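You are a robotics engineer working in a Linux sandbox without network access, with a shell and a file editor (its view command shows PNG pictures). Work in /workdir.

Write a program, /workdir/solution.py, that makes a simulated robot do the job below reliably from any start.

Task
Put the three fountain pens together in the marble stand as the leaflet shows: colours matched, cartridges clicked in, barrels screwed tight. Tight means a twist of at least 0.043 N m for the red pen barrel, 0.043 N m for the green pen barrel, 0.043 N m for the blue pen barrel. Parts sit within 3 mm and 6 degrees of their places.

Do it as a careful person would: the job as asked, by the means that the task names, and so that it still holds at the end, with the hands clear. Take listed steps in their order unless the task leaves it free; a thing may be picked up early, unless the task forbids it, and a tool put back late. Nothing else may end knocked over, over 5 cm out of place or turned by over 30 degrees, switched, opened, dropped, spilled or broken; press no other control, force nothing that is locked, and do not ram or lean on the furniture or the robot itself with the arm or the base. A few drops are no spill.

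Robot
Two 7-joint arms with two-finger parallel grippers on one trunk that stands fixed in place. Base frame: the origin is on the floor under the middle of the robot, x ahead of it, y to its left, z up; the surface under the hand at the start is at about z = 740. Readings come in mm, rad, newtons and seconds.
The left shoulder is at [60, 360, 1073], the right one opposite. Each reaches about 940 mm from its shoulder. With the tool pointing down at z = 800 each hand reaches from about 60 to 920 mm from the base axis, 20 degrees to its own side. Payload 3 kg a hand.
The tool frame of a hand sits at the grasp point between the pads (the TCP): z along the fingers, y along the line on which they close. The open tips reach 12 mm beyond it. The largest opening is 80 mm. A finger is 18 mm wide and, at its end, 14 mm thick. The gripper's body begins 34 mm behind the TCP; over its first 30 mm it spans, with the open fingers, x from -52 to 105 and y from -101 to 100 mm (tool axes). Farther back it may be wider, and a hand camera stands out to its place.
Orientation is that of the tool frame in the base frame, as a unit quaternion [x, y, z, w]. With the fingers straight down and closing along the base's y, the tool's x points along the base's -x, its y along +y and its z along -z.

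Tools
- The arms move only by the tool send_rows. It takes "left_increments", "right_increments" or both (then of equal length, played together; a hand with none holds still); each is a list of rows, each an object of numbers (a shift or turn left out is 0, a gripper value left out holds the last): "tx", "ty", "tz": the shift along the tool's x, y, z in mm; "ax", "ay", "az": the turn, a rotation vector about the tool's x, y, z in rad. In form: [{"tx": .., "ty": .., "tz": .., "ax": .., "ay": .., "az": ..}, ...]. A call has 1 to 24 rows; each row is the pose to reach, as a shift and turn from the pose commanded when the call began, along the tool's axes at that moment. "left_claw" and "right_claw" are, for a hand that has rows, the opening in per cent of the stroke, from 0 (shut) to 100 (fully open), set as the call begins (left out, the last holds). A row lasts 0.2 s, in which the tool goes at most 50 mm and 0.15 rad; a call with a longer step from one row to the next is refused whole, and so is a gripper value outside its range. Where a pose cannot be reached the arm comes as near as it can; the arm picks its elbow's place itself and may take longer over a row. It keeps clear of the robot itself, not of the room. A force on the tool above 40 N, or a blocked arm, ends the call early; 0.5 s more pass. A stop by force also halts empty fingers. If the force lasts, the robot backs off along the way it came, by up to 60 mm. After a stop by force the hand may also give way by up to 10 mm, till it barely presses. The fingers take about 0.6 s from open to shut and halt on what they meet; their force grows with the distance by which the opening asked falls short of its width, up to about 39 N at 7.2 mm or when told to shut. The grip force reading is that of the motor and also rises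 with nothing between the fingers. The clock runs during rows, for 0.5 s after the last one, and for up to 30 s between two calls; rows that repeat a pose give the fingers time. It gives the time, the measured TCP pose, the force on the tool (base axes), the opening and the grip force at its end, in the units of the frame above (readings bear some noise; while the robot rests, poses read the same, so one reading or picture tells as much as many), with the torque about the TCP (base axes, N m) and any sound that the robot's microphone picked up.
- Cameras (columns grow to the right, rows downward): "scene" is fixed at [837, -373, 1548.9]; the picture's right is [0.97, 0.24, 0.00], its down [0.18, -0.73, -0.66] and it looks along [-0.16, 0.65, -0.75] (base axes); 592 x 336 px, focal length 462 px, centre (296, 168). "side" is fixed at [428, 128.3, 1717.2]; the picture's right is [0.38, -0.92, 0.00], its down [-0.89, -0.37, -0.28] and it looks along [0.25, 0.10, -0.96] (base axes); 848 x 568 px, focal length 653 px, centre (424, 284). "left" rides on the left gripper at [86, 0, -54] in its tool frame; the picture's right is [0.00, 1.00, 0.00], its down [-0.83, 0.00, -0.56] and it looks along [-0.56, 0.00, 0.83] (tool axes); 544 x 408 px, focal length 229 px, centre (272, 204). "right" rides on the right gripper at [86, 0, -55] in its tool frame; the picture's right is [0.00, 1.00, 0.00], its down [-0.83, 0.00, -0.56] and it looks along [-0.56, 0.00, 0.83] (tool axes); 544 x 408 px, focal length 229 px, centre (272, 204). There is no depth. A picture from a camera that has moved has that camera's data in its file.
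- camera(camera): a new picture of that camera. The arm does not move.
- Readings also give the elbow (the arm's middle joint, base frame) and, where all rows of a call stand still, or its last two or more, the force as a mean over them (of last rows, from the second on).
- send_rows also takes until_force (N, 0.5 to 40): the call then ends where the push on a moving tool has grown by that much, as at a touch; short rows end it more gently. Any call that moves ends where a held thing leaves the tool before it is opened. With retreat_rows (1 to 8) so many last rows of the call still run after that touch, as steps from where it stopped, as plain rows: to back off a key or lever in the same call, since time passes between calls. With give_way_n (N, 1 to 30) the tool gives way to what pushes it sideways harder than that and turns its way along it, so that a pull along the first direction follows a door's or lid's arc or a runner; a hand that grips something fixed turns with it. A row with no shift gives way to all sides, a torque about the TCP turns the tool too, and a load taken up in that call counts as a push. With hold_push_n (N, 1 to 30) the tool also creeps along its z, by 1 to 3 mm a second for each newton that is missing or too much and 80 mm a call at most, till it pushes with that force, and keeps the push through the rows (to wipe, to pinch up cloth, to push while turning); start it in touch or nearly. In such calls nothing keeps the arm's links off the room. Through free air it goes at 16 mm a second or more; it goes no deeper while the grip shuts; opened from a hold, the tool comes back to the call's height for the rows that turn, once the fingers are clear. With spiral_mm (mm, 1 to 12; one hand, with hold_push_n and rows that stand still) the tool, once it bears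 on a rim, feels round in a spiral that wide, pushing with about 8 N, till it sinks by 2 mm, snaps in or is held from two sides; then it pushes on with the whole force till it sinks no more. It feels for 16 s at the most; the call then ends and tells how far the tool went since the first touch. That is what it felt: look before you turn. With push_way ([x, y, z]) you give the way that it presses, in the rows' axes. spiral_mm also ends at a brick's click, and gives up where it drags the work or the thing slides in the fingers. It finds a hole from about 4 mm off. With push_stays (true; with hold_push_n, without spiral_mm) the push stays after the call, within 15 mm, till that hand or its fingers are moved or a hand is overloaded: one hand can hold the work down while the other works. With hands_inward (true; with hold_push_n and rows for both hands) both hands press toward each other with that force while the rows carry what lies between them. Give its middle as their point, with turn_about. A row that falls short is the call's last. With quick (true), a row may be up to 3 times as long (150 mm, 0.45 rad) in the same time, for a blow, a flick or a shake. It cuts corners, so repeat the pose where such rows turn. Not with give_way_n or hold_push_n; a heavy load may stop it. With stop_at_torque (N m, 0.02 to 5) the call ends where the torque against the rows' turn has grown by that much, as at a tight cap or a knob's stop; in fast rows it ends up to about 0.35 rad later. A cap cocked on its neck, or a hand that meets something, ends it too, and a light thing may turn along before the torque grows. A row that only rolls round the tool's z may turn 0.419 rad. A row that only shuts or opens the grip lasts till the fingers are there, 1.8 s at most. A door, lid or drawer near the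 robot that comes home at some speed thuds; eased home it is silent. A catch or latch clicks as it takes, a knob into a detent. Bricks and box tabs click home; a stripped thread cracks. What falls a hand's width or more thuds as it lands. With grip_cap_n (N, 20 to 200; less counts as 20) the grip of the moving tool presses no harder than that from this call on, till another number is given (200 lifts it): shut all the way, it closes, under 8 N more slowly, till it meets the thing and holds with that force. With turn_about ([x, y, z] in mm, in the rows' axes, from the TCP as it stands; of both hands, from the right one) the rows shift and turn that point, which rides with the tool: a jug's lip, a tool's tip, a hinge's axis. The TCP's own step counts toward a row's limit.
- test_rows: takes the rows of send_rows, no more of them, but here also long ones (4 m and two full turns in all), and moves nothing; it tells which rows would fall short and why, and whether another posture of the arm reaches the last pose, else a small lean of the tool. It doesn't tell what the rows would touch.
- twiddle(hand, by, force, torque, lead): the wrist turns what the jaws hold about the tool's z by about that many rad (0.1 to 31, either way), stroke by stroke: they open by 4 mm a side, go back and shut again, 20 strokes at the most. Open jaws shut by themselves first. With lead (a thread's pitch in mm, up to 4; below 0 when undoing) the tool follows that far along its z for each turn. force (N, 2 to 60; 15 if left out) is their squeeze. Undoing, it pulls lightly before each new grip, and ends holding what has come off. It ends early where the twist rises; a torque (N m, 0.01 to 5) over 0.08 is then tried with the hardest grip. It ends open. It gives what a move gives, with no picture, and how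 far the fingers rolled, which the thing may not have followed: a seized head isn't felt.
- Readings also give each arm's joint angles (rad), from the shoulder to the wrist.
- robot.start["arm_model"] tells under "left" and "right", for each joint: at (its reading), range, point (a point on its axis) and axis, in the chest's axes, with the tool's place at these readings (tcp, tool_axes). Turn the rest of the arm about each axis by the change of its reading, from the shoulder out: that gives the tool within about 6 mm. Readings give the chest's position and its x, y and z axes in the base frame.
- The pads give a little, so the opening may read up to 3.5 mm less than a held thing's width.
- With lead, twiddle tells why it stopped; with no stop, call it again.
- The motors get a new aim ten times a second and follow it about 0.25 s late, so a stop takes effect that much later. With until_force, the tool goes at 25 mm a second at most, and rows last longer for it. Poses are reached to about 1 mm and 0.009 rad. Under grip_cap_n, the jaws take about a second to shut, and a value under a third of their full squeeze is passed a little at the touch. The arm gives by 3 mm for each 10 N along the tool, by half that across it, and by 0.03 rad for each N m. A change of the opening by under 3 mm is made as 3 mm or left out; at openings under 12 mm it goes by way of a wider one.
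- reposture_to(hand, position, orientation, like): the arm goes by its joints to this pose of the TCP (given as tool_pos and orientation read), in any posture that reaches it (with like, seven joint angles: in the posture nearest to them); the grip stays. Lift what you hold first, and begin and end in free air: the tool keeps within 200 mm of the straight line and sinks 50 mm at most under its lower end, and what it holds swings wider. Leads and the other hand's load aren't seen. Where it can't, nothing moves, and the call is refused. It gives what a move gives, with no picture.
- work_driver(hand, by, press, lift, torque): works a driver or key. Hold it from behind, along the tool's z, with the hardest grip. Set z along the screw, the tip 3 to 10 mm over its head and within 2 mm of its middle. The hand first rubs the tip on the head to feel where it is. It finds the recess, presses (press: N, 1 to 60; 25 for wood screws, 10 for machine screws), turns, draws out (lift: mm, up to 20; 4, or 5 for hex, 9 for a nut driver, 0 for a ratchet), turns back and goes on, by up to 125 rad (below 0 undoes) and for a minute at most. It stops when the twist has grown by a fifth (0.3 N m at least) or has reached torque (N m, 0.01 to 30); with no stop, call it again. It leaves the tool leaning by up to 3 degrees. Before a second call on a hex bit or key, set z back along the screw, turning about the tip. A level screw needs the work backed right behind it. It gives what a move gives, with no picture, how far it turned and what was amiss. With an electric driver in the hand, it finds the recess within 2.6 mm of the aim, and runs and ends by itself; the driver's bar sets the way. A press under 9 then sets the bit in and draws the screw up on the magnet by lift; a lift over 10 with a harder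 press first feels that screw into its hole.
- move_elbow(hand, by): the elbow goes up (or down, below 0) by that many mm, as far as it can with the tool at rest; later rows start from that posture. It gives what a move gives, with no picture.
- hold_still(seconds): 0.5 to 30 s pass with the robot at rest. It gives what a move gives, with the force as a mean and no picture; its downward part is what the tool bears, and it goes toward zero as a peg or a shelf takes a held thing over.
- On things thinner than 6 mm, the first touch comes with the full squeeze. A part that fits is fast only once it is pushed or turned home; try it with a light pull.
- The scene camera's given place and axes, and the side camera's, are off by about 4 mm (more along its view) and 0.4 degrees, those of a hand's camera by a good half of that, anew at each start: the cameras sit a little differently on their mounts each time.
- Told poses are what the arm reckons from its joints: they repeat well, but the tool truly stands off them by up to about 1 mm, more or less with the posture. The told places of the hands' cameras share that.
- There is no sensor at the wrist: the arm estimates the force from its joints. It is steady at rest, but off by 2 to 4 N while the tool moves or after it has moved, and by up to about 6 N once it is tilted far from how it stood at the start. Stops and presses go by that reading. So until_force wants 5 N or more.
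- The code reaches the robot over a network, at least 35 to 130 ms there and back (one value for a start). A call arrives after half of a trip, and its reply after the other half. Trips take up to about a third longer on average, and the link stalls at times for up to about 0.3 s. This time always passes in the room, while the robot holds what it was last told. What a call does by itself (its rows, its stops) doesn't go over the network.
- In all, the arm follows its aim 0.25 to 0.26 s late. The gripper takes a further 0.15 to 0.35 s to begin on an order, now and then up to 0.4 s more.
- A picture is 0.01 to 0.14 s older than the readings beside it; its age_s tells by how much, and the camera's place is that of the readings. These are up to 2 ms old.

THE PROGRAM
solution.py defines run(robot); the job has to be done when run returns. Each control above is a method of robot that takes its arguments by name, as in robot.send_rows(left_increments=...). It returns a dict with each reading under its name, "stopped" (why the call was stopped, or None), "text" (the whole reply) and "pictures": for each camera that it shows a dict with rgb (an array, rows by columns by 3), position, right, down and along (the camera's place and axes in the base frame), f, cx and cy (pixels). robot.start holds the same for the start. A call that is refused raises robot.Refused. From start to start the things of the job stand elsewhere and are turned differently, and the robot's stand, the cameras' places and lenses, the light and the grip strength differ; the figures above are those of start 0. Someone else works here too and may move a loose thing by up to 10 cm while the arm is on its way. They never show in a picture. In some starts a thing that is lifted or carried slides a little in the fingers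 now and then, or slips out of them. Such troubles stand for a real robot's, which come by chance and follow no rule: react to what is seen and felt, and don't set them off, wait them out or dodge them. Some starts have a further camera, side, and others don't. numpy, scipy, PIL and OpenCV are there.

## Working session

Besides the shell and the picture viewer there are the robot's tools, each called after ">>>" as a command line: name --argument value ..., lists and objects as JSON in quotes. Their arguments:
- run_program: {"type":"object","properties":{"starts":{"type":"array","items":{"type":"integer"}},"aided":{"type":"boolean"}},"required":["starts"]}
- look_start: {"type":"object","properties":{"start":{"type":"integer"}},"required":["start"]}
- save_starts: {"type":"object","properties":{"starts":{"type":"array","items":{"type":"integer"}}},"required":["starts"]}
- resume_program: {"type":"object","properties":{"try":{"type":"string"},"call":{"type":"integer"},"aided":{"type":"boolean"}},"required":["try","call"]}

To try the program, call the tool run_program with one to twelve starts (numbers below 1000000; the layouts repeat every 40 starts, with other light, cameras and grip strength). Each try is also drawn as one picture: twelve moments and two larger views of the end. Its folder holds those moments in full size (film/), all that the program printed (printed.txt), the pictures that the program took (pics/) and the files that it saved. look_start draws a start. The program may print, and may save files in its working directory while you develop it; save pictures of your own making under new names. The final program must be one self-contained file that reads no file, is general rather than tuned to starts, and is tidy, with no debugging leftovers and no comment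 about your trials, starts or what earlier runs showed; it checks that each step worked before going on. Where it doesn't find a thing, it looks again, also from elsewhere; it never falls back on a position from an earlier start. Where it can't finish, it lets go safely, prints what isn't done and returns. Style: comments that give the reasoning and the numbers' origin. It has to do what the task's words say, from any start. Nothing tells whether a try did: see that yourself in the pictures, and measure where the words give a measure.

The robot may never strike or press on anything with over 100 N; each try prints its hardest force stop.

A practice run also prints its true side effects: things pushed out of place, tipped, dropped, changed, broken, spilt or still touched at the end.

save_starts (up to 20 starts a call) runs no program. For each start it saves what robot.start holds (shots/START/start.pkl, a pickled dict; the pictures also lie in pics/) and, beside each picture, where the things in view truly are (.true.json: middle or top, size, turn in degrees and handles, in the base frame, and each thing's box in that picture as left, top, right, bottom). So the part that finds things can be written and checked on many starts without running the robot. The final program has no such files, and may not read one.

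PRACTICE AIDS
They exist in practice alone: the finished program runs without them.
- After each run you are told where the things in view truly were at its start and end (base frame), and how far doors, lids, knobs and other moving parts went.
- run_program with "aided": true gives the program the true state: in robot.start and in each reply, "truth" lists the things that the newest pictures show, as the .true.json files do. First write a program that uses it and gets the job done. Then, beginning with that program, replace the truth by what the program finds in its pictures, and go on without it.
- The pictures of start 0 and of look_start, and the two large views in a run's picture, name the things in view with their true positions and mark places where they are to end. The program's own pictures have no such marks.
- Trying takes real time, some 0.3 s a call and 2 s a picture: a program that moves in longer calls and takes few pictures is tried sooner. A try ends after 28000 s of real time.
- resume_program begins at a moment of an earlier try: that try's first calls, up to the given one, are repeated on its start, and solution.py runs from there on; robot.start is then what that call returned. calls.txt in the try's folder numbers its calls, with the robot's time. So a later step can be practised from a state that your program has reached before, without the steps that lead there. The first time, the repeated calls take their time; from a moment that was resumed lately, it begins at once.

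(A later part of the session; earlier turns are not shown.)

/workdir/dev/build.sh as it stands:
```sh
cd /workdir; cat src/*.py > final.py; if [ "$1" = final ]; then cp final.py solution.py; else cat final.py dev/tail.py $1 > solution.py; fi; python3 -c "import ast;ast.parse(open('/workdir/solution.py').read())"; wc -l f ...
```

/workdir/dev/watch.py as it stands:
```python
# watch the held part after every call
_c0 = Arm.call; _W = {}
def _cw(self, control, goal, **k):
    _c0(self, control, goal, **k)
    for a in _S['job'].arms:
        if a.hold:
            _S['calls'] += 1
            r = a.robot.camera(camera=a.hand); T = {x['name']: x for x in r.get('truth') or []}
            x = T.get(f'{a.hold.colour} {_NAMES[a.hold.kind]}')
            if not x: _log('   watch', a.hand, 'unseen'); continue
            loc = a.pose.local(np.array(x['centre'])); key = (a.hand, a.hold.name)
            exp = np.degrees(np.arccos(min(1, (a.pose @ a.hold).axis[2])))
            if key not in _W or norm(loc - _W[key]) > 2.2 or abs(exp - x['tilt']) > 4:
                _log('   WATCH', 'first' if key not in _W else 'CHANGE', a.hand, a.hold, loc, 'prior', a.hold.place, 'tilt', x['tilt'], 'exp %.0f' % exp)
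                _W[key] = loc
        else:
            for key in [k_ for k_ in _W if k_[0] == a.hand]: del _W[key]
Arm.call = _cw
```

```bash
cd /workdir; cat dev/sim.py; cat /tmp/d.py; cat dev/common.py dev/ed.py; cat dev/vv.py
```

```text
"""Kinematic dry run of the real program on a layout, with the true places; reports the nearest approach to wall and things."""
import sys,time
from common import load
exec(open('/workdir/final.py').read())
from vt import true_things
np.set_printoptions(suppress=True,precision=0,linewidth=250)
WALL={10:598,23:648,27:548,28:548}
def run_layout(s,verbose=False):
    st,T=load(s)
    class R: start=st; Refused=ValueError
    try: TT=[Thing(t.kind,t.colour,t.place,t.axes,t.sunk) for t in true_things(T)]
    except KeyError: return print(s,'incomplete truth')
    TT[0].place[2]=RING_HEIGHT
    rot=s in (7,9,23,35); n=unit(np.array([1,1,0.])) if rot else Y
    wall=WALL[s] if s in WALL else n@level(np.array(T['shop door lever']['centre']))-24
    lever=np.array([[x,wall-54,1021] for x in range(358,430,20)])@(turn(-np.pi/4*UP) if rot else np.eye(3)).T
    j=Job(R); sc=j.scene; worst={}; phase=['start']; out=[]; calls=[0]
    def check(arm,joints):
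        place,axes,points,_=arm.forward(joints)
        for p,a,pt in zip(place,axes,points):
            P=Pose(p,a); H=P.carry(corners(hand_boxes(26.))).reshape(-1,3)
            links=np.linspace(pt[3],pt[5],6)
            v={'wall':min(wall-(H@n).max(),wall-(links@n).max()-70),
               'lever':min(clearance(P,26.,np.c_[lever,np.full(4,8)]),np.linalg.norm(links[:,None]-lever,axis=2).min()-78),
               'table':min(H[32:,2].min(),links[:,2].min()-70)-TABLE}
            if sc.stand and phase[0].startswith('~'):
                B=np.vstack([t.balls() for t in sc.things()]); v['kit']=min(clearance(P,26.,B),(np.linalg.norm(links[:,None]-B[:,:3],axis=2)-B[:,3]).min()-70)
            for k,x in v.items():
                if x<worst.get(k,(1e9,))[0]: worst[k]=(x,arm.hand[0]+' '+phase[0])
    def setp(arm,pose,joints): arm.pose=arm.aim=pose; arm.joints=joints; arm.stopped=None; calls[0]+=1
    def follow(arm,poses,**o):
        js,c=arm.postures(poses,np.tile(arm.joints,(len(poses),1))); check(arm,js[::2]); check(arm,js[-1:])
        if np.isinf(c).any(): out.append('!short(%s)'%phase[0])
        setp(arm,poses[-1],js[-1])
        if arm.hand+'_claw' in o: arm.opening=max(o[arm.hand+'_claw']*.8,6)
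        arm.clicks+='hold_push_n' in o
        return True
    def reposture(arm,goal,joints):
        old=phase[0]
        if not old.startswith('screw'): phase[0]='~'+old
        check(arm,np.linspace(arm.joints,joints,7)); phase[0]=old; setp(arm,goal,joints)
    Arm.follow=follow; Arm.reposture=reposture; Arm.look=lambda a:None
    G=globals(); G['confirm']=lambda t,v:t; G['fit']=lambda t,*a,**k:t; G['agreement']=lambda *a:1
    G['find']=lambda poses,*a:[TT[0]]
    def adopt(self,views):
        for t in TT[1:]:
            if t.name not in self.seated: self.note(t)
    Scene.adopt=adopt; j.stand_guesses=lambda:[TT[0].place]
    def desc(p,a): return '%s%d/%d'%(a.hand[0],np.degrees(np.arccos(min(1,-p.axis[2])))+.5,np.degrees((bearing(-p.axes[:,0])-bearing(a.outward(p.place))+np.pi)%(2*np.pi)-np.pi))
    def wrap(name,fn=None):
        f=getattr(j,name)
        def g(*a):
            phase[0]=name+':'+cur[0]
            if fn: fn(*a)
            return f(*a)
        setattr(j,name,g)
    cur=['']
    def m(name): cur[0]=name[0][0]+name[1][0]; out.append('|'+cur[0])
    wrap('mount',m); wrap('pick',lambda a,p,w:out.append(desc(p@w,a))); wrap('hand_over'); wrap('screw'); wrap('survey')
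    f0=j.insert
    def ins(arm):
        phase[0]='insert:'+cur[0]; feel=Arm.feel
        def fl(a,*legs):
            if len(legs)==4: legs=legs[:3]+((legs[3][0].shifted(7*UP),2),)
            return feel(a,*legs)
        Arm.feel=fl
        try: f0(arm)
        finally: Arm.feel=feel
        out.append('>'+desc(arm.pose,arm))
    j.insert=ins
    def pm(*a):
        r=PM(*a); q=(r@a[1].hold).place
        if r is not a[1].aim: out.append('M%d,%d,%d'%tuple(q))
        return r
    def ps(*a):
        arm,stroke=PS(*a); out.append('S'+desc(sc.seat(('barrel',a[2]))@stroke[0],arm)+'x%d'%((len(stroke)-1)*7.5)); return arm,stroke
    G['plan_meeting']=pm; G['plan_stroke']=ps; G['ATTEMPTS']=1; G['print']=lambda *a:out.append('!'+' '.join(map(str,a)))
    t0=time.time()
    try: j.work()
    except Trouble as e: pass
    phase[0]='park'
    for a in j.arms: j.park(a)
    del G['print']
    print(s,' '.join('%s %.0f(%s)'%(k,*v) for k,v in worst.items()),'%.0fs'%(time.time()-t0),' '.join(o for o in out if verbose or o[0]=='!'),flush=True)
PM,PS=plan_meeting,plan_stroke
v='-v' in sys.argv
for s in sys.argv[1:]:
    if s!='-v': run_layout(int(s),v)
import sys; sys.path.insert(0,'/workdir/dev')
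from common import load
exec(open('/workdir/final.py').read())
from vt import true_things
np.set_printoptions(suppress=True,precision=1,linewidth=250)
for s in (7,9):
    st,T=load(s)
    class R: start=st
    j=Job(R); sc=j.scene
    TT=[Thing(t.kind,t.colour,t.place,t.axes,t.sunk) for t in true_things(T)]
    sc.stand=TT[0]
    for t in TT[1:]: sc.note(t)
    j.mark_room(*sc.stand.balls()[:,:3],*sc.places.values())
    for c in COLOURS:
        p=sc.loose['section',c]; O=pick_options(p)
        for a in j.arms:
            cs=rate(sc,a,p,[p@w for _,_,w in O]); r=a.postures([p@w for _,_,w in O])[1]
            print(s,c,p.place,p.axis,a,'dist %.0f'%norm(level(p.place-a.shoulder)),'opts',len(O),'reach',np.isfinite(r).sum(),'ok',np.isfinite(cs).sum(),'min %.1f'%cs.min())
        for a in j.arms:
            print('   seat dist %.0f'%norm(level(sc.seat(p.name).place-a.shoulder)),[{int(round(k/DEGREE)):round(float(v)) for k,v in pitch_costs(sc,a,(k_,c)).items() if np.isfinite(v)} for k_ in KINDS])
    if s==7:
        p=sc.loose['section','green']; a=j.arms[0]; O=pick_options(p); P=[p@w for _,_,w in O]; J,r=a.postures(P); B=sc.balls(p)
        for o,pose,q,c in zip(O,P,J,r):
            if abs(o[1])>2.15 and pose.axis[0]>0: 
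                H=pose.carry(corners(hand_boxes(26.)))
                print('X pitch %.0f'%(o[1]/DEGREE),pose.axis*10,'cost %.1f'%c,np.round(q*10),'gap %.1f'%clearance(pose,26.,B),'low %.1f'%H[4:,:,2].min())
import json,glob,pickle,numpy as np,cv2
def load(s):
    st=pickle.load(open(f'/workdir/shots/{s}/start.pkl','rb'))
    T={}
    for f in glob.glob(f'/workdir/shots/{s}/pics/*.true.json'):
        for t in json.load(open(f))['things']:
            T[t['name']]=t
    return st,T
def sub(f,a,b):
    f='/workdir/'+f; s=open(f).read(); assert s.count(a)==1,(f,a[:80],s.count(a)); open(f,'w').write(s.replace(a,b))
def cut(f,a,b,new):
    f='/workdir/'+f; s=open(f).read(); assert s.count(a)==1,(f,a,s.count(a)); i=s.index(a); j=s.index(b,i+1) if b else len(s); open(f,'w').write(s[:i]+new+s[j:])
import sys,glob,pickle,time
exec(''.join(open('/workdir/src/'+f).read() for f in ('a_head.py','b_kit.py','c_vision.py','d_arm.py','e_scene.py')))
np.set_printoptions(suppress=True,precision=2,linewidth=200)
def mk(d):
    if not d: return None
    t=Thing.__new__(Thing) if 'kind' in d else Pose.__new__(Pose); t.__dict__.update(d); return t
def ld(run,n):
    f=f'/workdir/runs/{run}/v{n:03d}.pkl'
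    d=pickle.load(open(f,'rb')); p=dict(d['pic']); p['rgb']=cv2.imdecode(p['rgb'],1)
    v=View(p,d['mount'].copy(),d['blinds']); v.truth=d['truth']; v.tool=mk(d['pose']); v.hold=mk(d['hold']); v.things=[mk(t) for t in d['things']]; v.opening=d['opening']; v.hand=d['hand']; v.n=n
    return v
def draw(view,things,sc=3,crop=None,edges=True):
    im=cv2.resize(view.rgb[...,::-1].astype(np.uint8),None,fx=sc,fy=sc,interpolation=cv2.INTER_CUBIC)
    for t in things:
        e=Edges(t,view,2.0)
        eye=t.local(view.pose().place)
        for c,o,pr in t.shapes():
            for p in view.project(t.place+(outline(pr,eye-o,1.0)[0]+o)@t.axes.T):
                if abs(p).max()<2000: cv2.circle(im,tuple((p*sc).astype(int).tolist()),1,(255,255,0),-1)
        if edges:
          for p in e.found: cv2.circle(im,tuple((p*sc).astype(int).tolist()),1,(0,255,255),-1)
    if crop: im=im[crop[1]*sc:crop[3]*sc,crop[0]*sc:crop[2]*sc].copy()
    cv2.putText(im,'v%d'%view.n,(4,16),0,0.5,(0,255,255),1)
    return im
def grid(ims,cols,out='/workdir/dev/m.png'):
    h=max(i.shape[0] for i in ims); w=max(i.shape[1] for i in ims)
    ims=[cv2.copyMakeBorder(i,0,h-i.shape[0],0,w-i.shape[1],0) for i in ims]
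    while len(ims)%cols: ims.append(np.zeros_like(ims[0]))
    cv2.imwrite(out,np.vstack([np.hstack(ims[i:i+cols]) for i in range(0,len(ims),cols)]))
def allthings(v): return v.things+([v.tool@v.hold] if v.hold else [])
if __name__=='__main__':
    run=sys.argv[1]; cols=int(sys.argv[2]); sc=int(sys.argv[3]); crop=list(map(int,sys.argv[4].split(',')))
    V=[ld(run,int(n)) for n in sys.argv[5:]]
    grid([draw(v,allthings(v),sc,crop) for v in V],cols)
```

```bash
cd /workdir; sh dev/build.sh dev/watch.py; cd dev; nohup python3 sim.py -v $(seq 0 39) > sim_all.txt 2>&1 &
sleep 1; echo started
```

```text
1271 final.py
started
```

>>> run_program --starts '[0,1,3,4,5,6,8,10,11,12,13,14]' --aided true

```text
start 0: the program ran to its end; ended at 144 s after 110 calls; force stops 0; side effects: none; picture: runs/019_start0/film.png
truly, at the start (base frame, mm): marble pen stand middle [797.0, 98.0, 771.0], turned 96.0 degrees; red nib section middle [732.0, 311.0, 761.0], turned -104.0 degrees; green nib section middle [756.0, 408.0, 761.0], turned -104.0 degrees; blue nib section middle [744.0, 359.0, 761.0], turned -104.0 degrees; red ink cartridge middle [666.0, 93.0, 775.0], turned -178.0 degrees; red pen barrel middle [718.0, 44.0, 805.0], turned -178.0 degrees; green ink cartridge middle [668.0, 43.0, 775.0], turned -178.0 degrees; green pen barrel middle [714.0, 144.0, 805.0], turned -178.0 degrees; blue ink cartridge middle [664.0, 143.0, 775.0], turned -178.0 degrees; blue pen barrel middle [716.0, 94.0, 805.0], turned -178.0 degrees; shop door lever middle [389.0, 572.0, 1021.0], turned to -0.0 degrees (shut 0.0, open 40.0); dispenser cheek middle [670.0, -225.0, 766.0], turned -97.0 degrees; dispenser cheek middle [705.0, -165.0, 766.0], turned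 -83.0 degrees; spindle knob middle [670.0, -320.0, 756.0], turned -180.0 degrees; tape rail middle [800.0, -200.0, 752.0], turned -95.0 degrees; tape spindle middle [670.0, -420.0, 809.0], turned -180.0 degrees
truly, at the end (base frame, mm): marble pen stand middle [797.0, 98.0, 771.0], turned 96.0 degrees; red nib section middle [804.0, 31.0, 797.0], turned -81.0 degrees; green nib section middle [756.0, 408.0, 761.0], turned -104.0 degrees; blue nib section middle [744.0, 360.0, 761.0], turned -104.0 degrees; red ink cartridge middle [666.0, 93.0, 775.0], turned -178.0 degrees; red pen barrel middle [718.0, 44.0, 805.0], turned -178.0 degrees; green ink cartridge middle [668.0, 43.0, 775.0], turned -178.0 degrees; green pen barrel middle [714.0, 144.0, 805.0], turned -178.0 degrees; blue ink cartridge middle [664.0, 143.0, 775.0], turned -178.0 degrees; blue pen barrel middle [716.0, 94.0, 805.0], turned -178.0 degrees; shop door lever middle [389.0, 572.0, 1021.0], turned to -0.0 degrees (shut 0.0, open 40.0); tape spindle middle [670.0, -420.0, 809.0], turned -180.0 degrees; spindle knob middle [670.0, -320.0, 756.0], turned -180.0 degrees; dispenser cheek middle [670.0, -225.0, 766.0], turned -97.0 degrees; dispenser cheek middle [705.0, -165.0, 766.0], turned -83.0 degrees
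truly, parts that move: shop door lever turns from 0 (shut) to 40 (open) degrees: -0 at the start, -0 to -0 on the way, -0 at the end
92 the red section is not in its pen
102 no hand can bring the red section to its socket
114 no hand can bring the red section to its socket
126 the red section is nowhere to be seen
137 no hand can bring the red section to its socket
137 not done: no hand can bring the red section to its socket
end t=144 calls=110 pics=25 real=195 cpu=26

start 1: the program ran to its end; ended at 149 s after 110 calls; force stops 0; side effects: none; picture: runs/019_start1/film.png
truly, at the start (base frame, mm): marble pen stand middle [737.0, 251.0, 771.0], turned 85.0 degrees; red nib section middle [627.0, 165.0, 761.0], turned -93.0 degrees; green nib section middle [632.0, 265.0, 761.0], turned -93.0 degrees; blue nib section middle [630.0, 215.0, 761.0], turned -93.0 degrees; red ink cartridge middle [685.0, 4.0, 775.0], turned -160.0 degrees; red pen barrel middle [749.0, -26.0, 805.0], turned -160.0 degrees; green ink cartridge middle [703.0, -43.0, 775.0], turned -160.0 degrees; green pen barrel middle [715.0, 68.0, 805.0], turned -160.0 degrees; blue ink cartridge middle [668.0, 51.0, 775.0], turned -160.0 degrees; blue pen barrel middle [732.0, 21.0, 805.0], turned -160.0 degrees; shop door lever middle [389.0, 572.0, 1021.0], turned to -0.0 degrees (shut 0.0, open 40.0); dispenser cheek middle [705.0, -165.0, 766.0], turned -83.0 degrees; dispenser cheek middle [670.0, -225.0, 766.0], turned -97.0 degrees; spindle knob middle [670.0, -320.0, 756.0], turned 180.0 degrees; tape rail middle [800.0, -200.0, 752.0], turned -95.0 degrees; tape spindle middle [670.0, -420.0, 809.0], turned 180.0 degrees
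truly, at the end (base frame, mm): marble pen stand middle [737.0, 251.0, 771.0], turned 85.0 degrees; red nib section middle [730.0, 183.0, 797.0], turned -82.0 degrees; green nib section middle [632.0, 264.0, 761.0], turned -93.0 degrees; blue nib section middle [630.0, 214.0, 761.0], turned -93.0 degrees; red ink cartridge middle [685.0, 4.0, 775.0], turned -160.0 degrees; red pen barrel middle [749.0, -26.0, 805.0], turned -160.0 degrees; green ink cartridge middle [703.0, -43.0, 775.0], turned -160.0 degrees; green pen barrel middle [715.0, 68.0, 805.0], turned -160.0 degrees; blue ink cartridge middle [668.0, 51.0, 775.0], turned -160.0 degrees; blue pen barrel middle [732.0, 21.0, 805.0], turned -160.0 degrees; shop door lever middle [389.0, 572.0, 1021.0], turned to -0.0 degrees (shut 0.0, open 40.0); tape spindle middle [670.0, -420.0, 809.0], turned 180.0 degrees; spindle knob middle [670.0, -320.0, 756.0], turned 180.0 degrees; dispenser cheek middle [670.0, -225.0, 766.0], turned -97.0 degrees; pen rest middle [639.0, 214.0, 749.0], turned -93.0 degrees; dispenser cheek middle [705.0, -165.0, 766.0], turned -83.0 degrees
truly, parts that move: shop door lever turns from 0 (shut) to 40 (open) degrees: -0 at the start, -0 to -0 on the way, -0 at the end
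97 the red section is not in its pen
107 no hand can bring the red section to its socket
120 no hand can bring the red section to its socket
132 no hand can bring the red section to its socket
144 the red section is nowhere to be seen
144 not done: the red section is nowhere to be seen
end t=149 calls=110 pics=25 real=203 cpu=28

start 3: the program ran to its end; ended at 150 s after 112 calls; force stops 0; side effects: none; picture: runs/019_start3/film.png
truly, at the start (base frame, mm): marble pen stand middle [800.0, 274.0, 771.0], turned 71.0 degrees; red nib section middle [663.0, 354.0, 761.0], turned -97.0 degrees; green nib section middle [675.0, 453.0, 761.0], turned -97.0 degrees; blue nib section middle [669.0, 403.0, 761.0], turned -97.0 degrees; red ink cartridge middle [586.0, 182.0, 775.0], turned 169.0 degrees; red pen barrel middle [625.0, 124.0, 805.0], turned 169.0 degrees; green ink cartridge middle [576.0, 133.0, 775.0], turned 169.0 degrees; green pen barrel middle [644.0, 222.0, 805.0], turned 169.0 degrees; blue ink cartridge middle [595.0, 231.0, 775.0], turned 169.0 degrees; blue pen barrel middle [635.0, 173.0, 805.0], turned 169.0 degrees; shop door lever middle [389.0, 622.0, 1021.0], turned to -0.0 degrees (shut 0.0, open 40.0); dispenser cheek middle [705.0, -115.0, 766.0], turned -83.0 degrees; dispenser cheek middle [670.0, -175.0, 766.0], turned -97.0 degrees; shop door middle [100.0, 622.0, 999.0], turned to 0.0 degrees (shut 0.0, open 100.0); tape rail middle [800.0, -150.0, 752.0], turned -95.0 degrees; peg block middle [610.0, 178.0, 759.0], turned -101.0 degrees
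truly, at the end (base frame, mm): marble pen stand middle [800.0, 274.0, 771.0], turned 71.0 degrees; red nib section middle [663.0, 353.0, 761.0], turned -97.0 degrees; green nib section middle [675.0, 452.0, 761.0], turned -97.0 degrees; blue nib section middle [822.0, 338.0, 797.0], turned -77.0 degrees; red ink cartridge middle [586.0, 182.0, 775.0], turned 169.0 degrees; red pen barrel middle [625.0, 124.0, 805.0], turned 169.0 degrees; green ink cartridge middle [576.0, 133.0, 775.0], turned 169.0 degrees; green pen barrel middle [644.0, 222.0, 805.0], turned 169.0 degrees; blue ink cartridge middle [595.0, 231.0, 775.0], turned 169.0 degrees; blue pen barrel middle [635.0, 173.0, 805.0], turned 169.0 degrees; shop door lever middle [389.0, 622.0, 1021.0], turned to -0.0 degrees (shut 0.0, open 40.0); tape spindle middle [670.0, -370.0, 809.0], turned -180.0 degrees; peg block middle [610.0, 178.0, 759.0], turned -101.0 degrees; spindle knob middle [670.0, -270.0, 756.0], turned -180.0 degrees; dispenser cheek middle [670.0, -175.0, 766.0], turned -97.0 degrees; pen rest middle [678.0, 401.0, 749.0], turned -97.0 degrees
truly, parts that move: shop door lever turns from 0 (shut) to 40 (open) degrees: -0 at the start, -0 to -0 on the way, -0 at the end; shop door turns from 0 (shut) to 100 (open) degrees: 0 at the start, 0 to 0 on the way, 0 at the end
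98 the blue section is not in its pen
109 no hand can bring the blue section to its socket
121 no hand can bring the blue section to its socket
133 no hand can bring the blue section to its socket
144 no hand can bring the blue section to its socket
144 not done: no hand can bring the blue section to its socket
end t=150 calls=112 pics=25 real=192 cpu=24

start 4: the program ran to its end; ended at 147 s after 111 calls; force stops 0; side effects: none; picture: runs/019_start4/film.png
truly, at the start (base frame, mm): marble pen stand middle [792.0, 423.0, 771.0], turned -81.0 degrees; red nib section middle [566.0, 329.0, 761.0], turned -102.0 degrees; green nib section middle [586.0, 427.0, 761.0], turned -102.0 degrees; blue nib section middle [576.0, 378.0, 761.0], turned -102.0 degrees; red ink cartridge middle [720.0, 218.0, 775.0], turned 146.0 degrees; red pen barrel middle [733.0, 149.0, 805.0], turned 146.0 degrees; green ink cartridge middle [692.0, 177.0, 775.0], turned 146.0 degrees; green pen barrel middle [789.0, 231.0, 805.0], turned 146.0 degrees; blue ink cartridge middle [748.0, 259.0, 775.0], turned 146.0 degrees; blue pen barrel middle [761.0, 190.0, 805.0], turned 146.0 degrees; shop door lever middle [389.0, 672.0, 1021.0], turned to -0.0 degrees (shut 0.0, open 40.0); dispenser cheek middle [670.0, -125.0, 766.0], turned -97.0 degrees; dispenser cheek middle [705.0, -65.0, 766.0], turned -83.0 degrees; pen rest middle [585.0, 376.0, 749.0], turned -102.0 degrees; spindle knob middle [670.0, -220.0, 756.0], turned 180.0 degrees; shop door middle [100.0, 672.0, 999.0], turned to 0.0 degrees (shut 0.0, open 100.0)
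truly, at the end (base frame, mm): marble pen stand middle [792.0, 423.0, 771.0], turned -81.0 degrees; red nib section middle [566.0, 329.0, 761.0], turned -102.0 degrees; green nib section middle [586.0, 427.0, 761.0], turned -102.0 degrees; blue nib section middle [803.0, 356.0, 797.0], turned -89.0 degrees; red ink cartridge middle [720.0, 218.0, 775.0], turned 146.0 degrees; red pen barrel middle [733.0, 149.0, 805.0], turned 146.0 degrees; green ink cartridge middle [692.0, 177.0, 775.0], turned 146.0 degrees; green pen barrel middle [789.0, 231.0, 805.0], turned 146.0 degrees; blue ink cartridge middle [748.0, 259.0, 775.0], turned 146.0 degrees; blue pen barrel middle [761.0, 190.0, 805.0], turned 146.0 degrees; tape spindle middle [670.0, -320.0, 809.0], turned 180.0 degrees; pen rest middle [585.0, 376.0, 749.0], turned -102.0 degrees; shop door lever middle [389.0, 672.0, 1021.0], turned to -0.0 degrees (shut 0.0, open 40.0); spindle knob middle [670.0, -220.0, 756.0], turned 180.0 degrees; orange tape roll middle [665.0, -445.0, 747.0], turned 180.0 degrees; dispenser cheek middle [670.0, -125.0, 766.0], turned -97.0 degrees
truly, parts that move: shop door lever turns from 0 (shut) to 40 (open) degrees: -0 at the start, -0 to -0 on the way, -0 at the end; shop door turns from 0 (shut) to 100 (open) degrees: 0 at the start, 0 to 0 on the way, 0 at the end
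95 the blue section is not in its pen
105 no hand can bring the blue section to its socket
117 no hand can bring the blue section to its socket
129 no hand can bring the blue section to its socket
140 no hand can bring the blue section to its socket
140 not done: no hand can bring the blue section to its socket
end t=147 calls=111 pics=25 real=184 cpu=25

start 5: the program ran to its end; ended at 145 s after 110 calls; force stops 0; side effects: none; picture: runs/019_start5/film.png
truly, at the start (base frame, mm): marble pen stand middle [749.0, 191.0, 771.0], turned 89.0 degrees; red nib section middle [637.0, 227.0, 761.0], turned -95.0 degrees; green nib section middle [646.0, 326.0, 761.0], turned -95.0 degrees; blue nib section middle [642.0, 277.0, 761.0], turned -95.0 degrees; red ink cartridge middle [601.0, 60.0, 775.0], turned 154.0 degrees; red pen barrel middle [624.0, -7.0, 805.0], turned 154.0 degrees; green ink cartridge middle [579.0, 15.0, 775.0], turned 154.0 degrees; green pen barrel middle [667.0, 83.0, 805.0], turned 154.0 degrees; blue ink cartridge middle [623.0, 105.0, 775.0], turned 154.0 degrees; blue pen barrel middle [646.0, 38.0, 805.0], turned 154.0 degrees; shop door lever middle [389.0, 572.0, 1021.0], turned to -0.0 degrees (shut 0.0, open 40.0); peg block middle [623.0, 49.0, 759.0], turned -116.0 degrees; dispenser cheek middle [705.0, -165.0, 766.0], turned -83.0 degrees; dispenser cheek middle [670.0, -225.0, 766.0], turned -97.0 degrees; spindle knob middle [670.0, -320.0, 756.0], turned 180.0 degrees; pen rest middle [651.0, 276.0, 749.0], turned -95.0 degrees
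truly, at the end (base frame, mm): marble pen stand middle [749.0, 191.0, 771.0], turned 89.0 degrees; red nib section middle [746.0, 123.0, 797.0], turned -95.0 degrees; green nib section middle [646.0, 327.0, 761.0], turned -95.0 degrees; blue nib section middle [642.0, 277.0, 761.0], turned -95.0 degrees; red ink cartridge middle [601.0, 60.0, 775.0], turned 154.0 degrees; red pen barrel middle [624.0, -7.0, 805.0], turned 154.0 degrees; green ink cartridge middle [579.0, 15.0, 775.0], turned 154.0 degrees; green pen barrel middle [667.0, 83.0, 805.0], turned 154.0 degrees; blue ink cartridge middle [623.0, 105.0, 775.0], turned 154.0 degrees; blue pen barrel middle [646.0, 38.0, 805.0], turned 154.0 degrees; shop door lever middle [389.0, 572.0, 1021.0], turned to -0.0 degrees (shut 0.0, open 40.0); tape spindle middle [670.0, -420.0, 809.0], turned 180.0 degrees; spindle knob middle [670.0, -320.0, 756.0], turned 180.0 degrees; pen rest middle [651.0, 276.0, 749.0], turned -95.0 degrees; dispenser cheek middle [670.0, -225.0, 766.0], turned -97.0 degrees; dispenser cheek middle [705.0, -165.0, 766.0], turned -83.0 degrees
truly, parts that move: shop door lever turns from 0 (shut) to 40 (open) degrees: -0 at the start, -0 to -0 on the way, -0 at the end
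94 the red section is not in its pen
106 the red section is nowhere to be seen
117 the red section is nowhere to be seen
128 the red section is nowhere to be seen
139 no hand can bring the red section to its socket
139 not done: no hand can bring the red section to its socket
end t=145 calls=110 pics=25 real=189 cpu=26

start 6: the program ran to its end; ended at 454 s after 399 calls; force stops 0; side effects: none; picture: runs/019_start6/film.png
truly, at the start (base frame, mm): marble pen stand middle [798.0, 94.0, 771.0], turned 69.0 degrees; red nib section middle [666.0, 249.0, 761.0], turned -89.0 degrees; green nib section middle [664.0, 349.0, 761.0], turned -89.0 degrees; blue nib section middle [665.0, 299.0, 761.0], turned -89.0 degrees; red ink cartridge middle [593.0, 78.0, 775.0], turned -150.0 degrees; red pen barrel middle [661.0, 60.0, 805.0], turned -150.0 degrees; green ink cartridge middle [618.0, 34.0, 775.0], turned -150.0 degrees; green pen barrel middle [610.0, 146.0, 805.0], turned -150.0 degrees; blue ink cartridge middle [567.0, 121.0, 775.0], turned -150.0 degrees; blue pen barrel middle [636.0, 103.0, 805.0], turned -150.0 degrees; shop door lever middle [389.0, 572.0, 1021.0], turned to -0.0 degrees (shut 0.0, open 40.0); dispenser cheek middle [705.0, -165.0, 766.0], turned -83.0 degrees; dispenser cheek middle [670.0, -225.0, 766.0], turned -97.0 degrees; pen rest middle [674.0, 299.0, 749.0], turned -89.0 degrees; peg block middle [614.0, 90.0, 759.0], turned -60.0 degrees; spindle knob middle [670.0, -320.0, 756.0], turned 180.0 degrees
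truly, at the end (base frame, mm): marble pen stand middle [798.0, 94.0, 771.0], turned 69.0 degrees; red nib section middle [773.0, 30.0, 797.0], turned -141.0 degrees; green nib section middle [797.0, 94.0, 797.0], turned -102.0 degrees; blue nib section middle [823.0, 157.0, 797.0], turned -91.0 degrees; red ink cartridge middle [773.0, 30.0, 846.0], turned 180.0 degrees; red pen barrel middle [660.0, 60.0, 805.0], turned -150.0 degrees; green ink cartridge middle [797.0, 94.0, 846.0], turned 148.0 degrees; green pen barrel middle [610.0, 147.0, 805.0], turned -150.0 degrees; blue ink cartridge middle [823.0, 157.0, 846.0], turned -152.0 degrees; blue pen barrel middle [823.0, 157.0, 863.0], turned 60.0 degrees; tape spindle middle [670.0, -420.0, 809.0], turned 180.0 degrees; spindle knob middle [670.0, -320.0, 756.0], turned 180.0 degrees; dispenser cheek middle [670.0, -225.0, 766.0], turned -97.0 degrees; pen rest middle [674.0, 302.0, 749.0], turned -89.0 degrees; peg block middle [614.0, 91.0, 759.0], turned -60.0 degrees; dispenser cheek middle [705.0, -165.0, 766.0], turned -83.0 degrees
truly, parts that move: shop door lever turns from 0 (shut) to 40 (open) degrees: -0 at the start, -0 to -0 on the way, -0 at the end
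362 the blue barrel came to rest 5 mm above its seat
379 the stand is not where it was
396 the stand is not where it was
414 the stand is not where it was
432 the stand is not where it was
450 the stand is not where it was
450 not done: the stand is not where it was
end t=454 calls=399 pics=69 real=535 cpu=33

start 8: the program ran to its end; ended at 281 s after 216 calls; force stops 0; side effects: none; picture: runs/019_start8/film.png
truly, at the start (base frame, mm): marble pen stand middle [742.0, 5.0, 771.0], turned 101.0 degrees; red nib section middle [656.0, 278.0, 761.0], turned -96.0 degrees; green nib section middle [666.0, 377.0, 761.0], turned -96.0 degrees; blue nib section middle [661.0, 328.0, 761.0], turned -96.0 degrees; red ink cartridge middle [577.0, 120.0, 775.0], turned 170.0 degrees; red pen barrel middle [617.0, 62.0, 805.0], turned 170.0 degrees; green ink cartridge middle [568.0, 71.0, 775.0], turned 170.0 degrees; green pen barrel middle [635.0, 161.0, 805.0], turned 170.0 degrees; blue ink cartridge middle [585.0, 170.0, 775.0], turned 170.0 degrees; blue pen barrel middle [626.0, 112.0, 805.0], turned 170.0 degrees; shop door lever middle [389.0, 572.0, 1021.0], turned to -0.0 degrees (shut 0.0, open 40.0); dispenser cheek middle [670.0, -225.0, 766.0], turned -97.0 degrees; dispenser cheek middle [705.0, -165.0, 766.0], turned -83.0 degrees; spindle knob middle [670.0, -320.0, 756.0], turned 180.0 degrees; pen rest middle [670.0, 327.0, 749.0], turned -96.0 degrees; tape spindle middle [670.0, -420.0, 809.0], turned 180.0 degrees
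truly, at the end (base frame, mm): marble pen stand middle [742.0, 5.0, 771.0], turned 101.0 degrees; red nib section middle [754.0, -62.0, 797.0], turned -94.0 degrees; green nib section middle [742.0, 5.0, 797.0], turned -107.0 degrees; blue nib section middle [661.0, 326.0, 761.0], turned -96.0 degrees; red ink cartridge middle [577.0, 120.0, 775.0], turned 170.0 degrees; red pen barrel middle [617.0, 62.0, 805.0], turned 170.0 degrees; green ink cartridge middle [568.0, 71.0, 775.0], turned 170.0 degrees; green pen barrel middle [635.0, 161.0, 805.0], turned 170.0 degrees; blue ink cartridge middle [585.0, 170.0, 775.0], turned 170.0 degrees; blue pen barrel middle [626.0, 112.0, 805.0], turned 170.0 degrees; shop door lever middle [389.0, 572.0, 1021.0], turned to -0.0 degrees (shut 0.0, open 40.0); tape spindle middle [670.0, -420.0, 809.0], turned 180.0 degrees; spindle knob middle [670.0, -320.0, 756.0], turned 180.0 degrees; dispenser cheek middle [670.0, -225.0, 766.0], turned -97.0 degrees; pen rest middle [670.0, 325.0, 749.0], turned -96.0 degrees; peg block middle [601.0, 116.0, 759.0], turned -100.0 degrees
truly, parts that move: shop door lever turns from 0 (shut) to 40 (open) degrees: -0 at the start, -0 to -0 on the way, -0 at the end
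162 the green section is not in its pen
194 the green section is not where it was
219 the green section is not where it was
249 the green section is not where it was
278 the green section is not where it was
278 not done: the green section is not where it was
end t=281 calls=216 pics=39 real=304 cpu=27

start 10: the program ran to its end; ended at 153 s after 111 calls; force stops 0; side effects: none; picture: runs/019_start10/film.png
truly, at the start (base frame, mm): marble pen stand middle [785.0, 136.0, 771.0], turned 51.0 degrees; red nib section middle [636.0, 374.0, 761.0], turned -95.0 degrees; green nib section middle [644.0, 473.0, 761.0], turned -95.0 degrees; blue nib section middle [640.0, 424.0, 761.0], turned -95.0 degrees; red ink cartridge middle [592.0, 83.0, 775.0], turned 172.0 degrees; red pen barrel middle [635.0, 27.0, 805.0], turned 172.0 degrees; green ink cartridge middle [585.0, 33.0, 775.0], turned 172.0 degrees; green pen barrel middle [648.0, 126.0, 805.0], turned 172.0 degrees; blue ink cartridge middle [598.0, 132.0, 775.0], turned 172.0 degrees; blue pen barrel middle [641.0, 76.0, 805.0], turned 172.0 degrees; pen rest middle [649.0, 423.0, 749.0], turned -95.0 degrees; peg block middle [617.0, 79.0, 759.0], turned -98.0 degrees; dispenser cheek middle [670.0, -125.0, 766.0], turned -97.0 degrees; dispenser cheek middle [705.0, -65.0, 766.0], turned -83.0 degrees; spindle knob middle [670.0, -220.0, 756.0], turned -180.0 degrees
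truly, at the end (base frame, mm): marble pen stand middle [785.0, 136.0, 771.0], turned 51.0 degrees; red nib section middle [636.0, 373.0, 761.0], turned -95.0 degrees; green nib section middle [644.0, 473.0, 761.0], turned -95.0 degrees; blue nib section middle [828.0, 189.0, 797.0], turned -92.0 degrees; red ink cartridge middle [592.0, 83.0, 775.0], turned 172.0 degrees; red pen barrel middle [635.0, 27.0, 805.0], turned 172.0 degrees; green ink cartridge middle [585.0, 33.0, 775.0], turned 172.0 degrees; green pen barrel middle [648.0, 126.0, 805.0], turned 172.0 degrees; blue ink cartridge middle [598.0, 132.0, 775.0], turned 172.0 degrees; blue pen barrel middle [641.0, 76.0, 805.0], turned 172.0 degrees; tape spindle middle [670.0, -320.0, 809.0], turned -180.0 degrees; shop door lever middle [389.0, 672.0, 1021.0], turned to -0.0 degrees (shut 0.0, open 40.0); spindle knob middle [670.0, -220.0, 756.0], turned -180.0 degrees; pen rest middle [649.0, 422.0, 749.0], turned -95.0 degrees; orange tape roll middle [665.0, -445.0, 747.0], turned -180.0 degrees; dispenser cheek middle [670.0, -125.0, 766.0], turned -97.0 degrees
truly, parts that move: shop door lever turns from 0 (shut) to 40 (open) degrees: -0 at the start, -0 to -0 on the way, -0 at the end
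101 the blue section is not in its pen
111 no hand can bring the blue section to its socket
123 no hand can bring the blue section to its socket
135 no hand can bring the blue section to its socket
147 no hand can bring the blue section to its socket
147 not done: no hand can bring the blue section to its socket
end t=153 calls=111 pics=25 real=203 cpu=25

start 11: the program ran to its end; ended at 274 s after 242 calls; force stops 0; side effects: none; picture: runs/019_start11/film.png
truly, at the start (base frame, mm): marble pen stand middle [790.0, 226.0, 771.0], turned 79.0 degrees; red nib section middle [609.0, 350.0, 761.0], turned -86.0 degrees; green nib section middle [601.0, 450.0, 761.0], turned -86.0 degrees; blue nib section middle [605.0, 400.0, 761.0], turned -86.0 degrees; red ink cartridge middle [674.0, 0.0, 775.0], turned -158.0 degrees; red pen barrel middle [739.0, -28.0, 805.0], turned -158.0 degrees; green ink cartridge middle [693.0, -47.0, 775.0], turned -158.0 degrees; green pen barrel middle [702.0, 65.0, 805.0], turned -158.0 degrees; blue ink cartridge middle [656.0, 46.0, 775.0], turned -158.0 degrees; blue pen barrel middle [721.0, 18.0, 805.0], turned -158.0 degrees; pen rest middle [614.0, 401.0, 749.0], turned -86.0 degrees; shop door lever middle [389.0, 622.0, 1021.0], turned to -0.0 degrees (shut 0.0, open 40.0); teal tape roll middle [665.0, -570.0, 747.0], turned 180.0 degrees; orange tape roll middle [665.0, -495.0, 747.0], turned 180.0 degrees; tape spindle middle [670.0, -370.0, 809.0], turned 180.0 degrees; pink tape roll middle [740.0, -570.0, 747.0], turned 180.0 degrees
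truly, at the end (base frame, mm): marble pen stand middle [789.0, 226.0, 771.0], turned 80.0 degrees; red nib section middle [777.0, 159.0, 797.0], turned -92.0 degrees; green nib section middle [789.0, 226.0, 797.0], turned -107.0 degrees; blue nib section middle [801.0, 293.0, 797.0], turned -76.0 degrees; red ink cartridge middle [674.0, 0.0, 775.0], turned -158.0 degrees; red pen barrel middle [739.0, -28.0, 805.0], turned -158.0 degrees; green ink cartridge middle [693.0, -47.0, 775.0], turned -158.0 degrees; green pen barrel middle [702.0, 65.0, 805.0], turned -158.0 degrees; blue ink cartridge middle [656.0, 46.0, 775.0], turned -158.0 degrees; blue pen barrel middle [721.0, 18.0, 805.0], turned -158.0 degrees; shop door lever middle [389.0, 622.0, 1021.0], turned to -0.0 degrees (shut 0.0, open 40.0); tape spindle middle [670.0, -370.0, 809.0], turned 180.0 degrees; pen rest middle [614.0, 398.0, 749.0], turned -86.0 degrees; spindle knob middle [670.0, -270.0, 756.0], turned 180.0 degrees; dispenser cheek middle [670.0, -175.0, 766.0], turned -97.0 degrees; orange tape roll middle [665.0, -495.0, 747.0], turned 180.0 degrees
truly, parts that move: shop door lever turns from 0 (shut) to 40 (open) degrees: -0 at the start, -0 to -0 on the way, -0 at the end
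225 the green section is not in its pen
235 no hand can bring the green section to its socket
246 no hand can bring the green section to its socket
258 the green section is nowhere to be seen
268 no hand can bring the green section to its socket
268 not done: no hand can bring the green section to its socket
end t=274 calls=242 pics=39 real=326 cpu=32

start 12: the program ran to its end; ended at 91 s after 94 calls; force stops 0; side effects: fp section red is still touched; picture: runs/019_start12/film.png
truly, at the start (base frame, mm): marble pen stand middle [803.0, 175.0, 771.0], turned 108.0 degrees; red nib section middle [741.0, 348.0, 761.0], turned -61.0 degrees; green nib section middle [693.0, 436.0, 761.0], turned -61.0 degrees; blue nib section middle [717.0, 392.0, 761.0], turned -61.0 degrees; red ink cartridge middle [635.0, 91.0, 775.0], turned 171.0 degrees; red pen barrel middle [677.0, 34.0, 805.0], turned 171.0 degrees; green ink cartridge middle [628.0, 41.0, 775.0], turned 171.0 degrees; green pen barrel middle [692.0, 133.0, 805.0], turned 171.0 degrees; blue ink cartridge middle [642.0, 140.0, 775.0], turned 171.0 degrees; blue pen barrel middle [684.0, 83.0, 805.0], turned 171.0 degrees; shop door lever middle [389.0, 572.0, 1021.0], turned to -0.0 degrees (shut 0.0, open 40.0); dispenser cheek middle [670.0, -225.0, 766.0], turned -97.0 degrees; dispenser cheek middle [705.0, -165.0, 766.0], turned -83.0 degrees; pen rest middle [725.0, 396.0, 749.0], turned -61.0 degrees; spindle knob middle [670.0, -320.0, 756.0], turned 180.0 degrees; peg block middle [660.0, 87.0, 759.0], turned -99.0 degrees
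truly, at the end (base frame, mm): marble pen stand middle [803.0, 175.0, 771.0], turned 108.0 degrees; red nib section middle [447.0, 300.0, 1065.0], turned -89.0 degrees; green nib section middle [693.0, 436.0, 761.0], turned -61.0 degrees; blue nib section middle [717.0, 392.0, 761.0], turned -61.0 degrees; red ink cartridge middle [635.0, 91.0, 775.0], turned 171.0 degrees; red pen barrel middle [677.0, 34.0, 805.0], turned 171.0 degrees; green ink cartridge middle [628.0, 41.0, 775.0], turned 171.0 degrees; green pen barrel middle [692.0, 133.0, 805.0], turned 171.0 degrees; blue ink cartridge middle [642.0, 140.0, 775.0], turned 171.0 degrees; blue pen barrel middle [684.0, 83.0, 805.0], turned 171.0 degrees; shop door lever middle [389.0, 572.0, 1021.0], turned to -0.0 degrees (shut 0.0, open 40.0); tape spindle middle [670.0, -420.0, 809.0], turned 180.0 degrees; spindle knob middle [670.0, -320.0, 756.0], turned 180.0 degrees; dispenser cheek middle [670.0, -225.0, 766.0], turned -97.0 degrees; dispenser cheek middle [705.0, -165.0, 766.0], turned -83.0 degrees; pen rest middle [725.0, 397.0, 749.0], turned -61.0 degrees
truly, parts that move: shop door lever turns from 0 (shut) to 40 (open) degrees: -0 at the start, -0 to -0 on the way, -0 at the end
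79 the stand is not where it was
81 the stand is not where it was
82 the stand is not where it was
84 the stand is not where it was
86 the stand is not where it was
86 not done: the stand is not where it was
end t=91 calls=94 pics=15 real=142 cpu=13

start 13: the program ran to its end; ended at 203 s after 175 calls; force stops 0; side effects: none; picture: runs/019_start13/film.png
truly, at the start (base frame, mm): marble pen stand middle [771.0, 170.0, 771.0], turned 107.0 degrees; red nib section middle [743.0, 337.0, 761.0], turned -88.0 degrees; green nib section middle [740.0, 437.0, 761.0], turned -88.0 degrees; blue nib section middle [741.0, 387.0, 761.0], turned -88.0 degrees; red ink cartridge middle [729.0, -46.0, 775.0], turned -165.0 degrees; red pen barrel middle [790.0, -81.0, 805.0], turned -165.0 degrees; green ink cartridge middle [742.0, -94.0, 775.0], turned -165.0 degrees; green pen barrel middle [764.0, 15.0, 805.0], turned -165.0 degrees; blue ink cartridge middle [716.0, 2.0, 775.0], turned -165.0 degrees; blue pen barrel middle [777.0, -33.0, 805.0], turned -165.0 degrees; shop door lever middle [389.0, 572.0, 1021.0], turned to -0.0 degrees (shut 0.0, open 40.0); dispenser cheek middle [705.0, -165.0, 766.0], turned -83.0 degrees; dispenser cheek middle [670.0, -225.0, 766.0], turned -97.0 degrees; peg block middle [753.0, -39.0, 759.0], turned -75.0 degrees; spindle knob middle [670.0, -320.0, 756.0], turned 180.0 degrees; tape rail middle [800.0, -200.0, 752.0], turned -95.0 degrees
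truly, at the end (base frame, mm): marble pen stand middle [771.0, 169.0, 771.0], turned 107.0 degrees; red nib section middle [791.0, 104.0, 797.0], turned -70.0 degrees; green nib section middle [771.0, 170.0, 797.0], turned -102.0 degrees; blue nib section middle [741.0, 387.0, 761.0], turned -88.0 degrees; red ink cartridge middle [729.0, -46.0, 775.0], turned -165.0 degrees; red pen barrel middle [790.0, -81.0, 805.0], turned -165.0 degrees; green ink cartridge middle [742.0, -94.0, 775.0], turned -165.0 degrees; green pen barrel middle [764.0, 15.0, 805.0], turned -165.0 degrees; blue ink cartridge middle [716.0, 2.0, 775.0], turned -165.0 degrees; blue pen barrel middle [777.0, -33.0, 805.0], turned -165.0 degrees; shop door lever middle [389.0, 572.0, 1021.0], turned to -0.0 degrees (shut 0.0, open 40.0); tape spindle middle [670.0, -420.0, 809.0], turned 180.0 degrees; spindle knob middle [670.0, -320.0, 756.0], turned 180.0 degrees; dispenser cheek middle [670.0, -225.0, 766.0], turned -97.0 degrees; dispenser cheek middle [705.0, -165.0, 766.0], turned -83.0 degrees
truly, parts that move: shop door lever turns from 0 (shut) to 40 (open) degrees: -0 at the start, -0 to -0 on the way, -0 at the end
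154 the green section is not in its pen
163 the green section is nowhere to be seen
174 no hand can bring the green section to its socket
186 no hand can bring the green section to its socket
197 the green section is nowhere to be seen
197 not done: the green section is nowhere to be seen
end t=203 calls=175 pics=32 real=257 cpu=27

start 14: the program ran to its end; ended at 202 s after 175 calls; force stops 0; side effects: none; picture: runs/019_start14/film.png
truly, at the start (base frame, mm): marble pen stand middle [754.0, 327.0, 771.0], turned -98.0 degrees; red nib section middle [572.0, 302.0, 761.0], turned -114.0 degrees; green nib section middle [612.0, 394.0, 761.0], turned -114.0 degrees; blue nib section middle [592.0, 348.0, 761.0], turned -114.0 degrees; red ink cartridge middle [676.0, 109.0, 775.0], turned -168.0 degrees; red pen barrel middle [736.0, 71.0, 805.0], turned -168.0 degrees; green ink cartridge middle [687.0, 61.0, 775.0], turned -168.0 degrees; green pen barrel middle [715.0, 169.0, 805.0], turned -168.0 degrees; blue ink cartridge middle [666.0, 158.0, 775.0], turned -168.0 degrees; blue pen barrel middle [725.0, 120.0, 805.0], turned -168.0 degrees; shop door lever middle [389.0, 622.0, 1021.0], turned to -0.0 degrees (shut 0.0, open 40.0); shop door middle [100.0, 622.0, 999.0], turned to 0.0 degrees (shut 0.0, open 100.0); pen rest middle [600.0, 344.0, 749.0], turned -114.0 degrees; dispenser cheek middle [670.0, -175.0, 766.0], turned -97.0 degrees; dispenser cheek middle [705.0, -115.0, 766.0], turned -83.0 degrees
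truly, at the end (base frame, mm): marble pen stand middle [754.0, 327.0, 771.0], turned -97.0 degrees; red nib section middle [762.0, 395.0, 797.0], turned -52.0 degrees; green nib section middle [753.0, 327.0, 797.0], turned -97.0 degrees; blue nib section middle [592.0, 347.0, 761.0], turned -114.0 degrees; red ink cartridge middle [676.0, 109.0, 775.0], turned -168.0 degrees; red pen barrel middle [736.0, 71.0, 805.0], turned -168.0 degrees; green ink cartridge middle [687.0, 61.0, 775.0], turned -168.0 degrees; green pen barrel middle [715.0, 169.0, 805.0], turned -168.0 degrees; blue ink cartridge middle [666.0, 158.0, 775.0], turned -168.0 degrees; blue pen barrel middle [725.0, 120.0, 805.0], turned -168.0 degrees; shop door lever middle [389.0, 622.0, 1021.0], turned to -0.0 degrees (shut 0.0, open 40.0); tape spindle middle [670.0, -370.0, 809.0], turned -180.0 degrees; pen rest middle [600.0, 344.0, 749.0], turned -114.0 degrees; spindle knob middle [670.0, -270.0, 756.0], turned -180.0 degrees; dispenser cheek middle [670.0, -175.0, 766.0], turned -97.0 degrees; orange tape roll middle [665.0, -495.0, 747.0], turned -180.0 degrees
truly, parts that move: shop door lever turns from 0 (shut) to 40 (open) degrees: -0 at the start, -0 to -0 on the way, -0 at the end; shop door turns from 0 (shut) to 100 (open) degrees: 0 at the start, 0 to 0 on the way, 0 at the end
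156 the green section is not in its pen
166 the green section is nowhere to be seen
177 the green section is nowhere to be seen
187 the green section is nowhere to be seen
198 the green section is nowhere to be seen
198 not done: the green section is nowhere to be seen
end t=202 calls=175 pics=32 real=246 cpu=22
```

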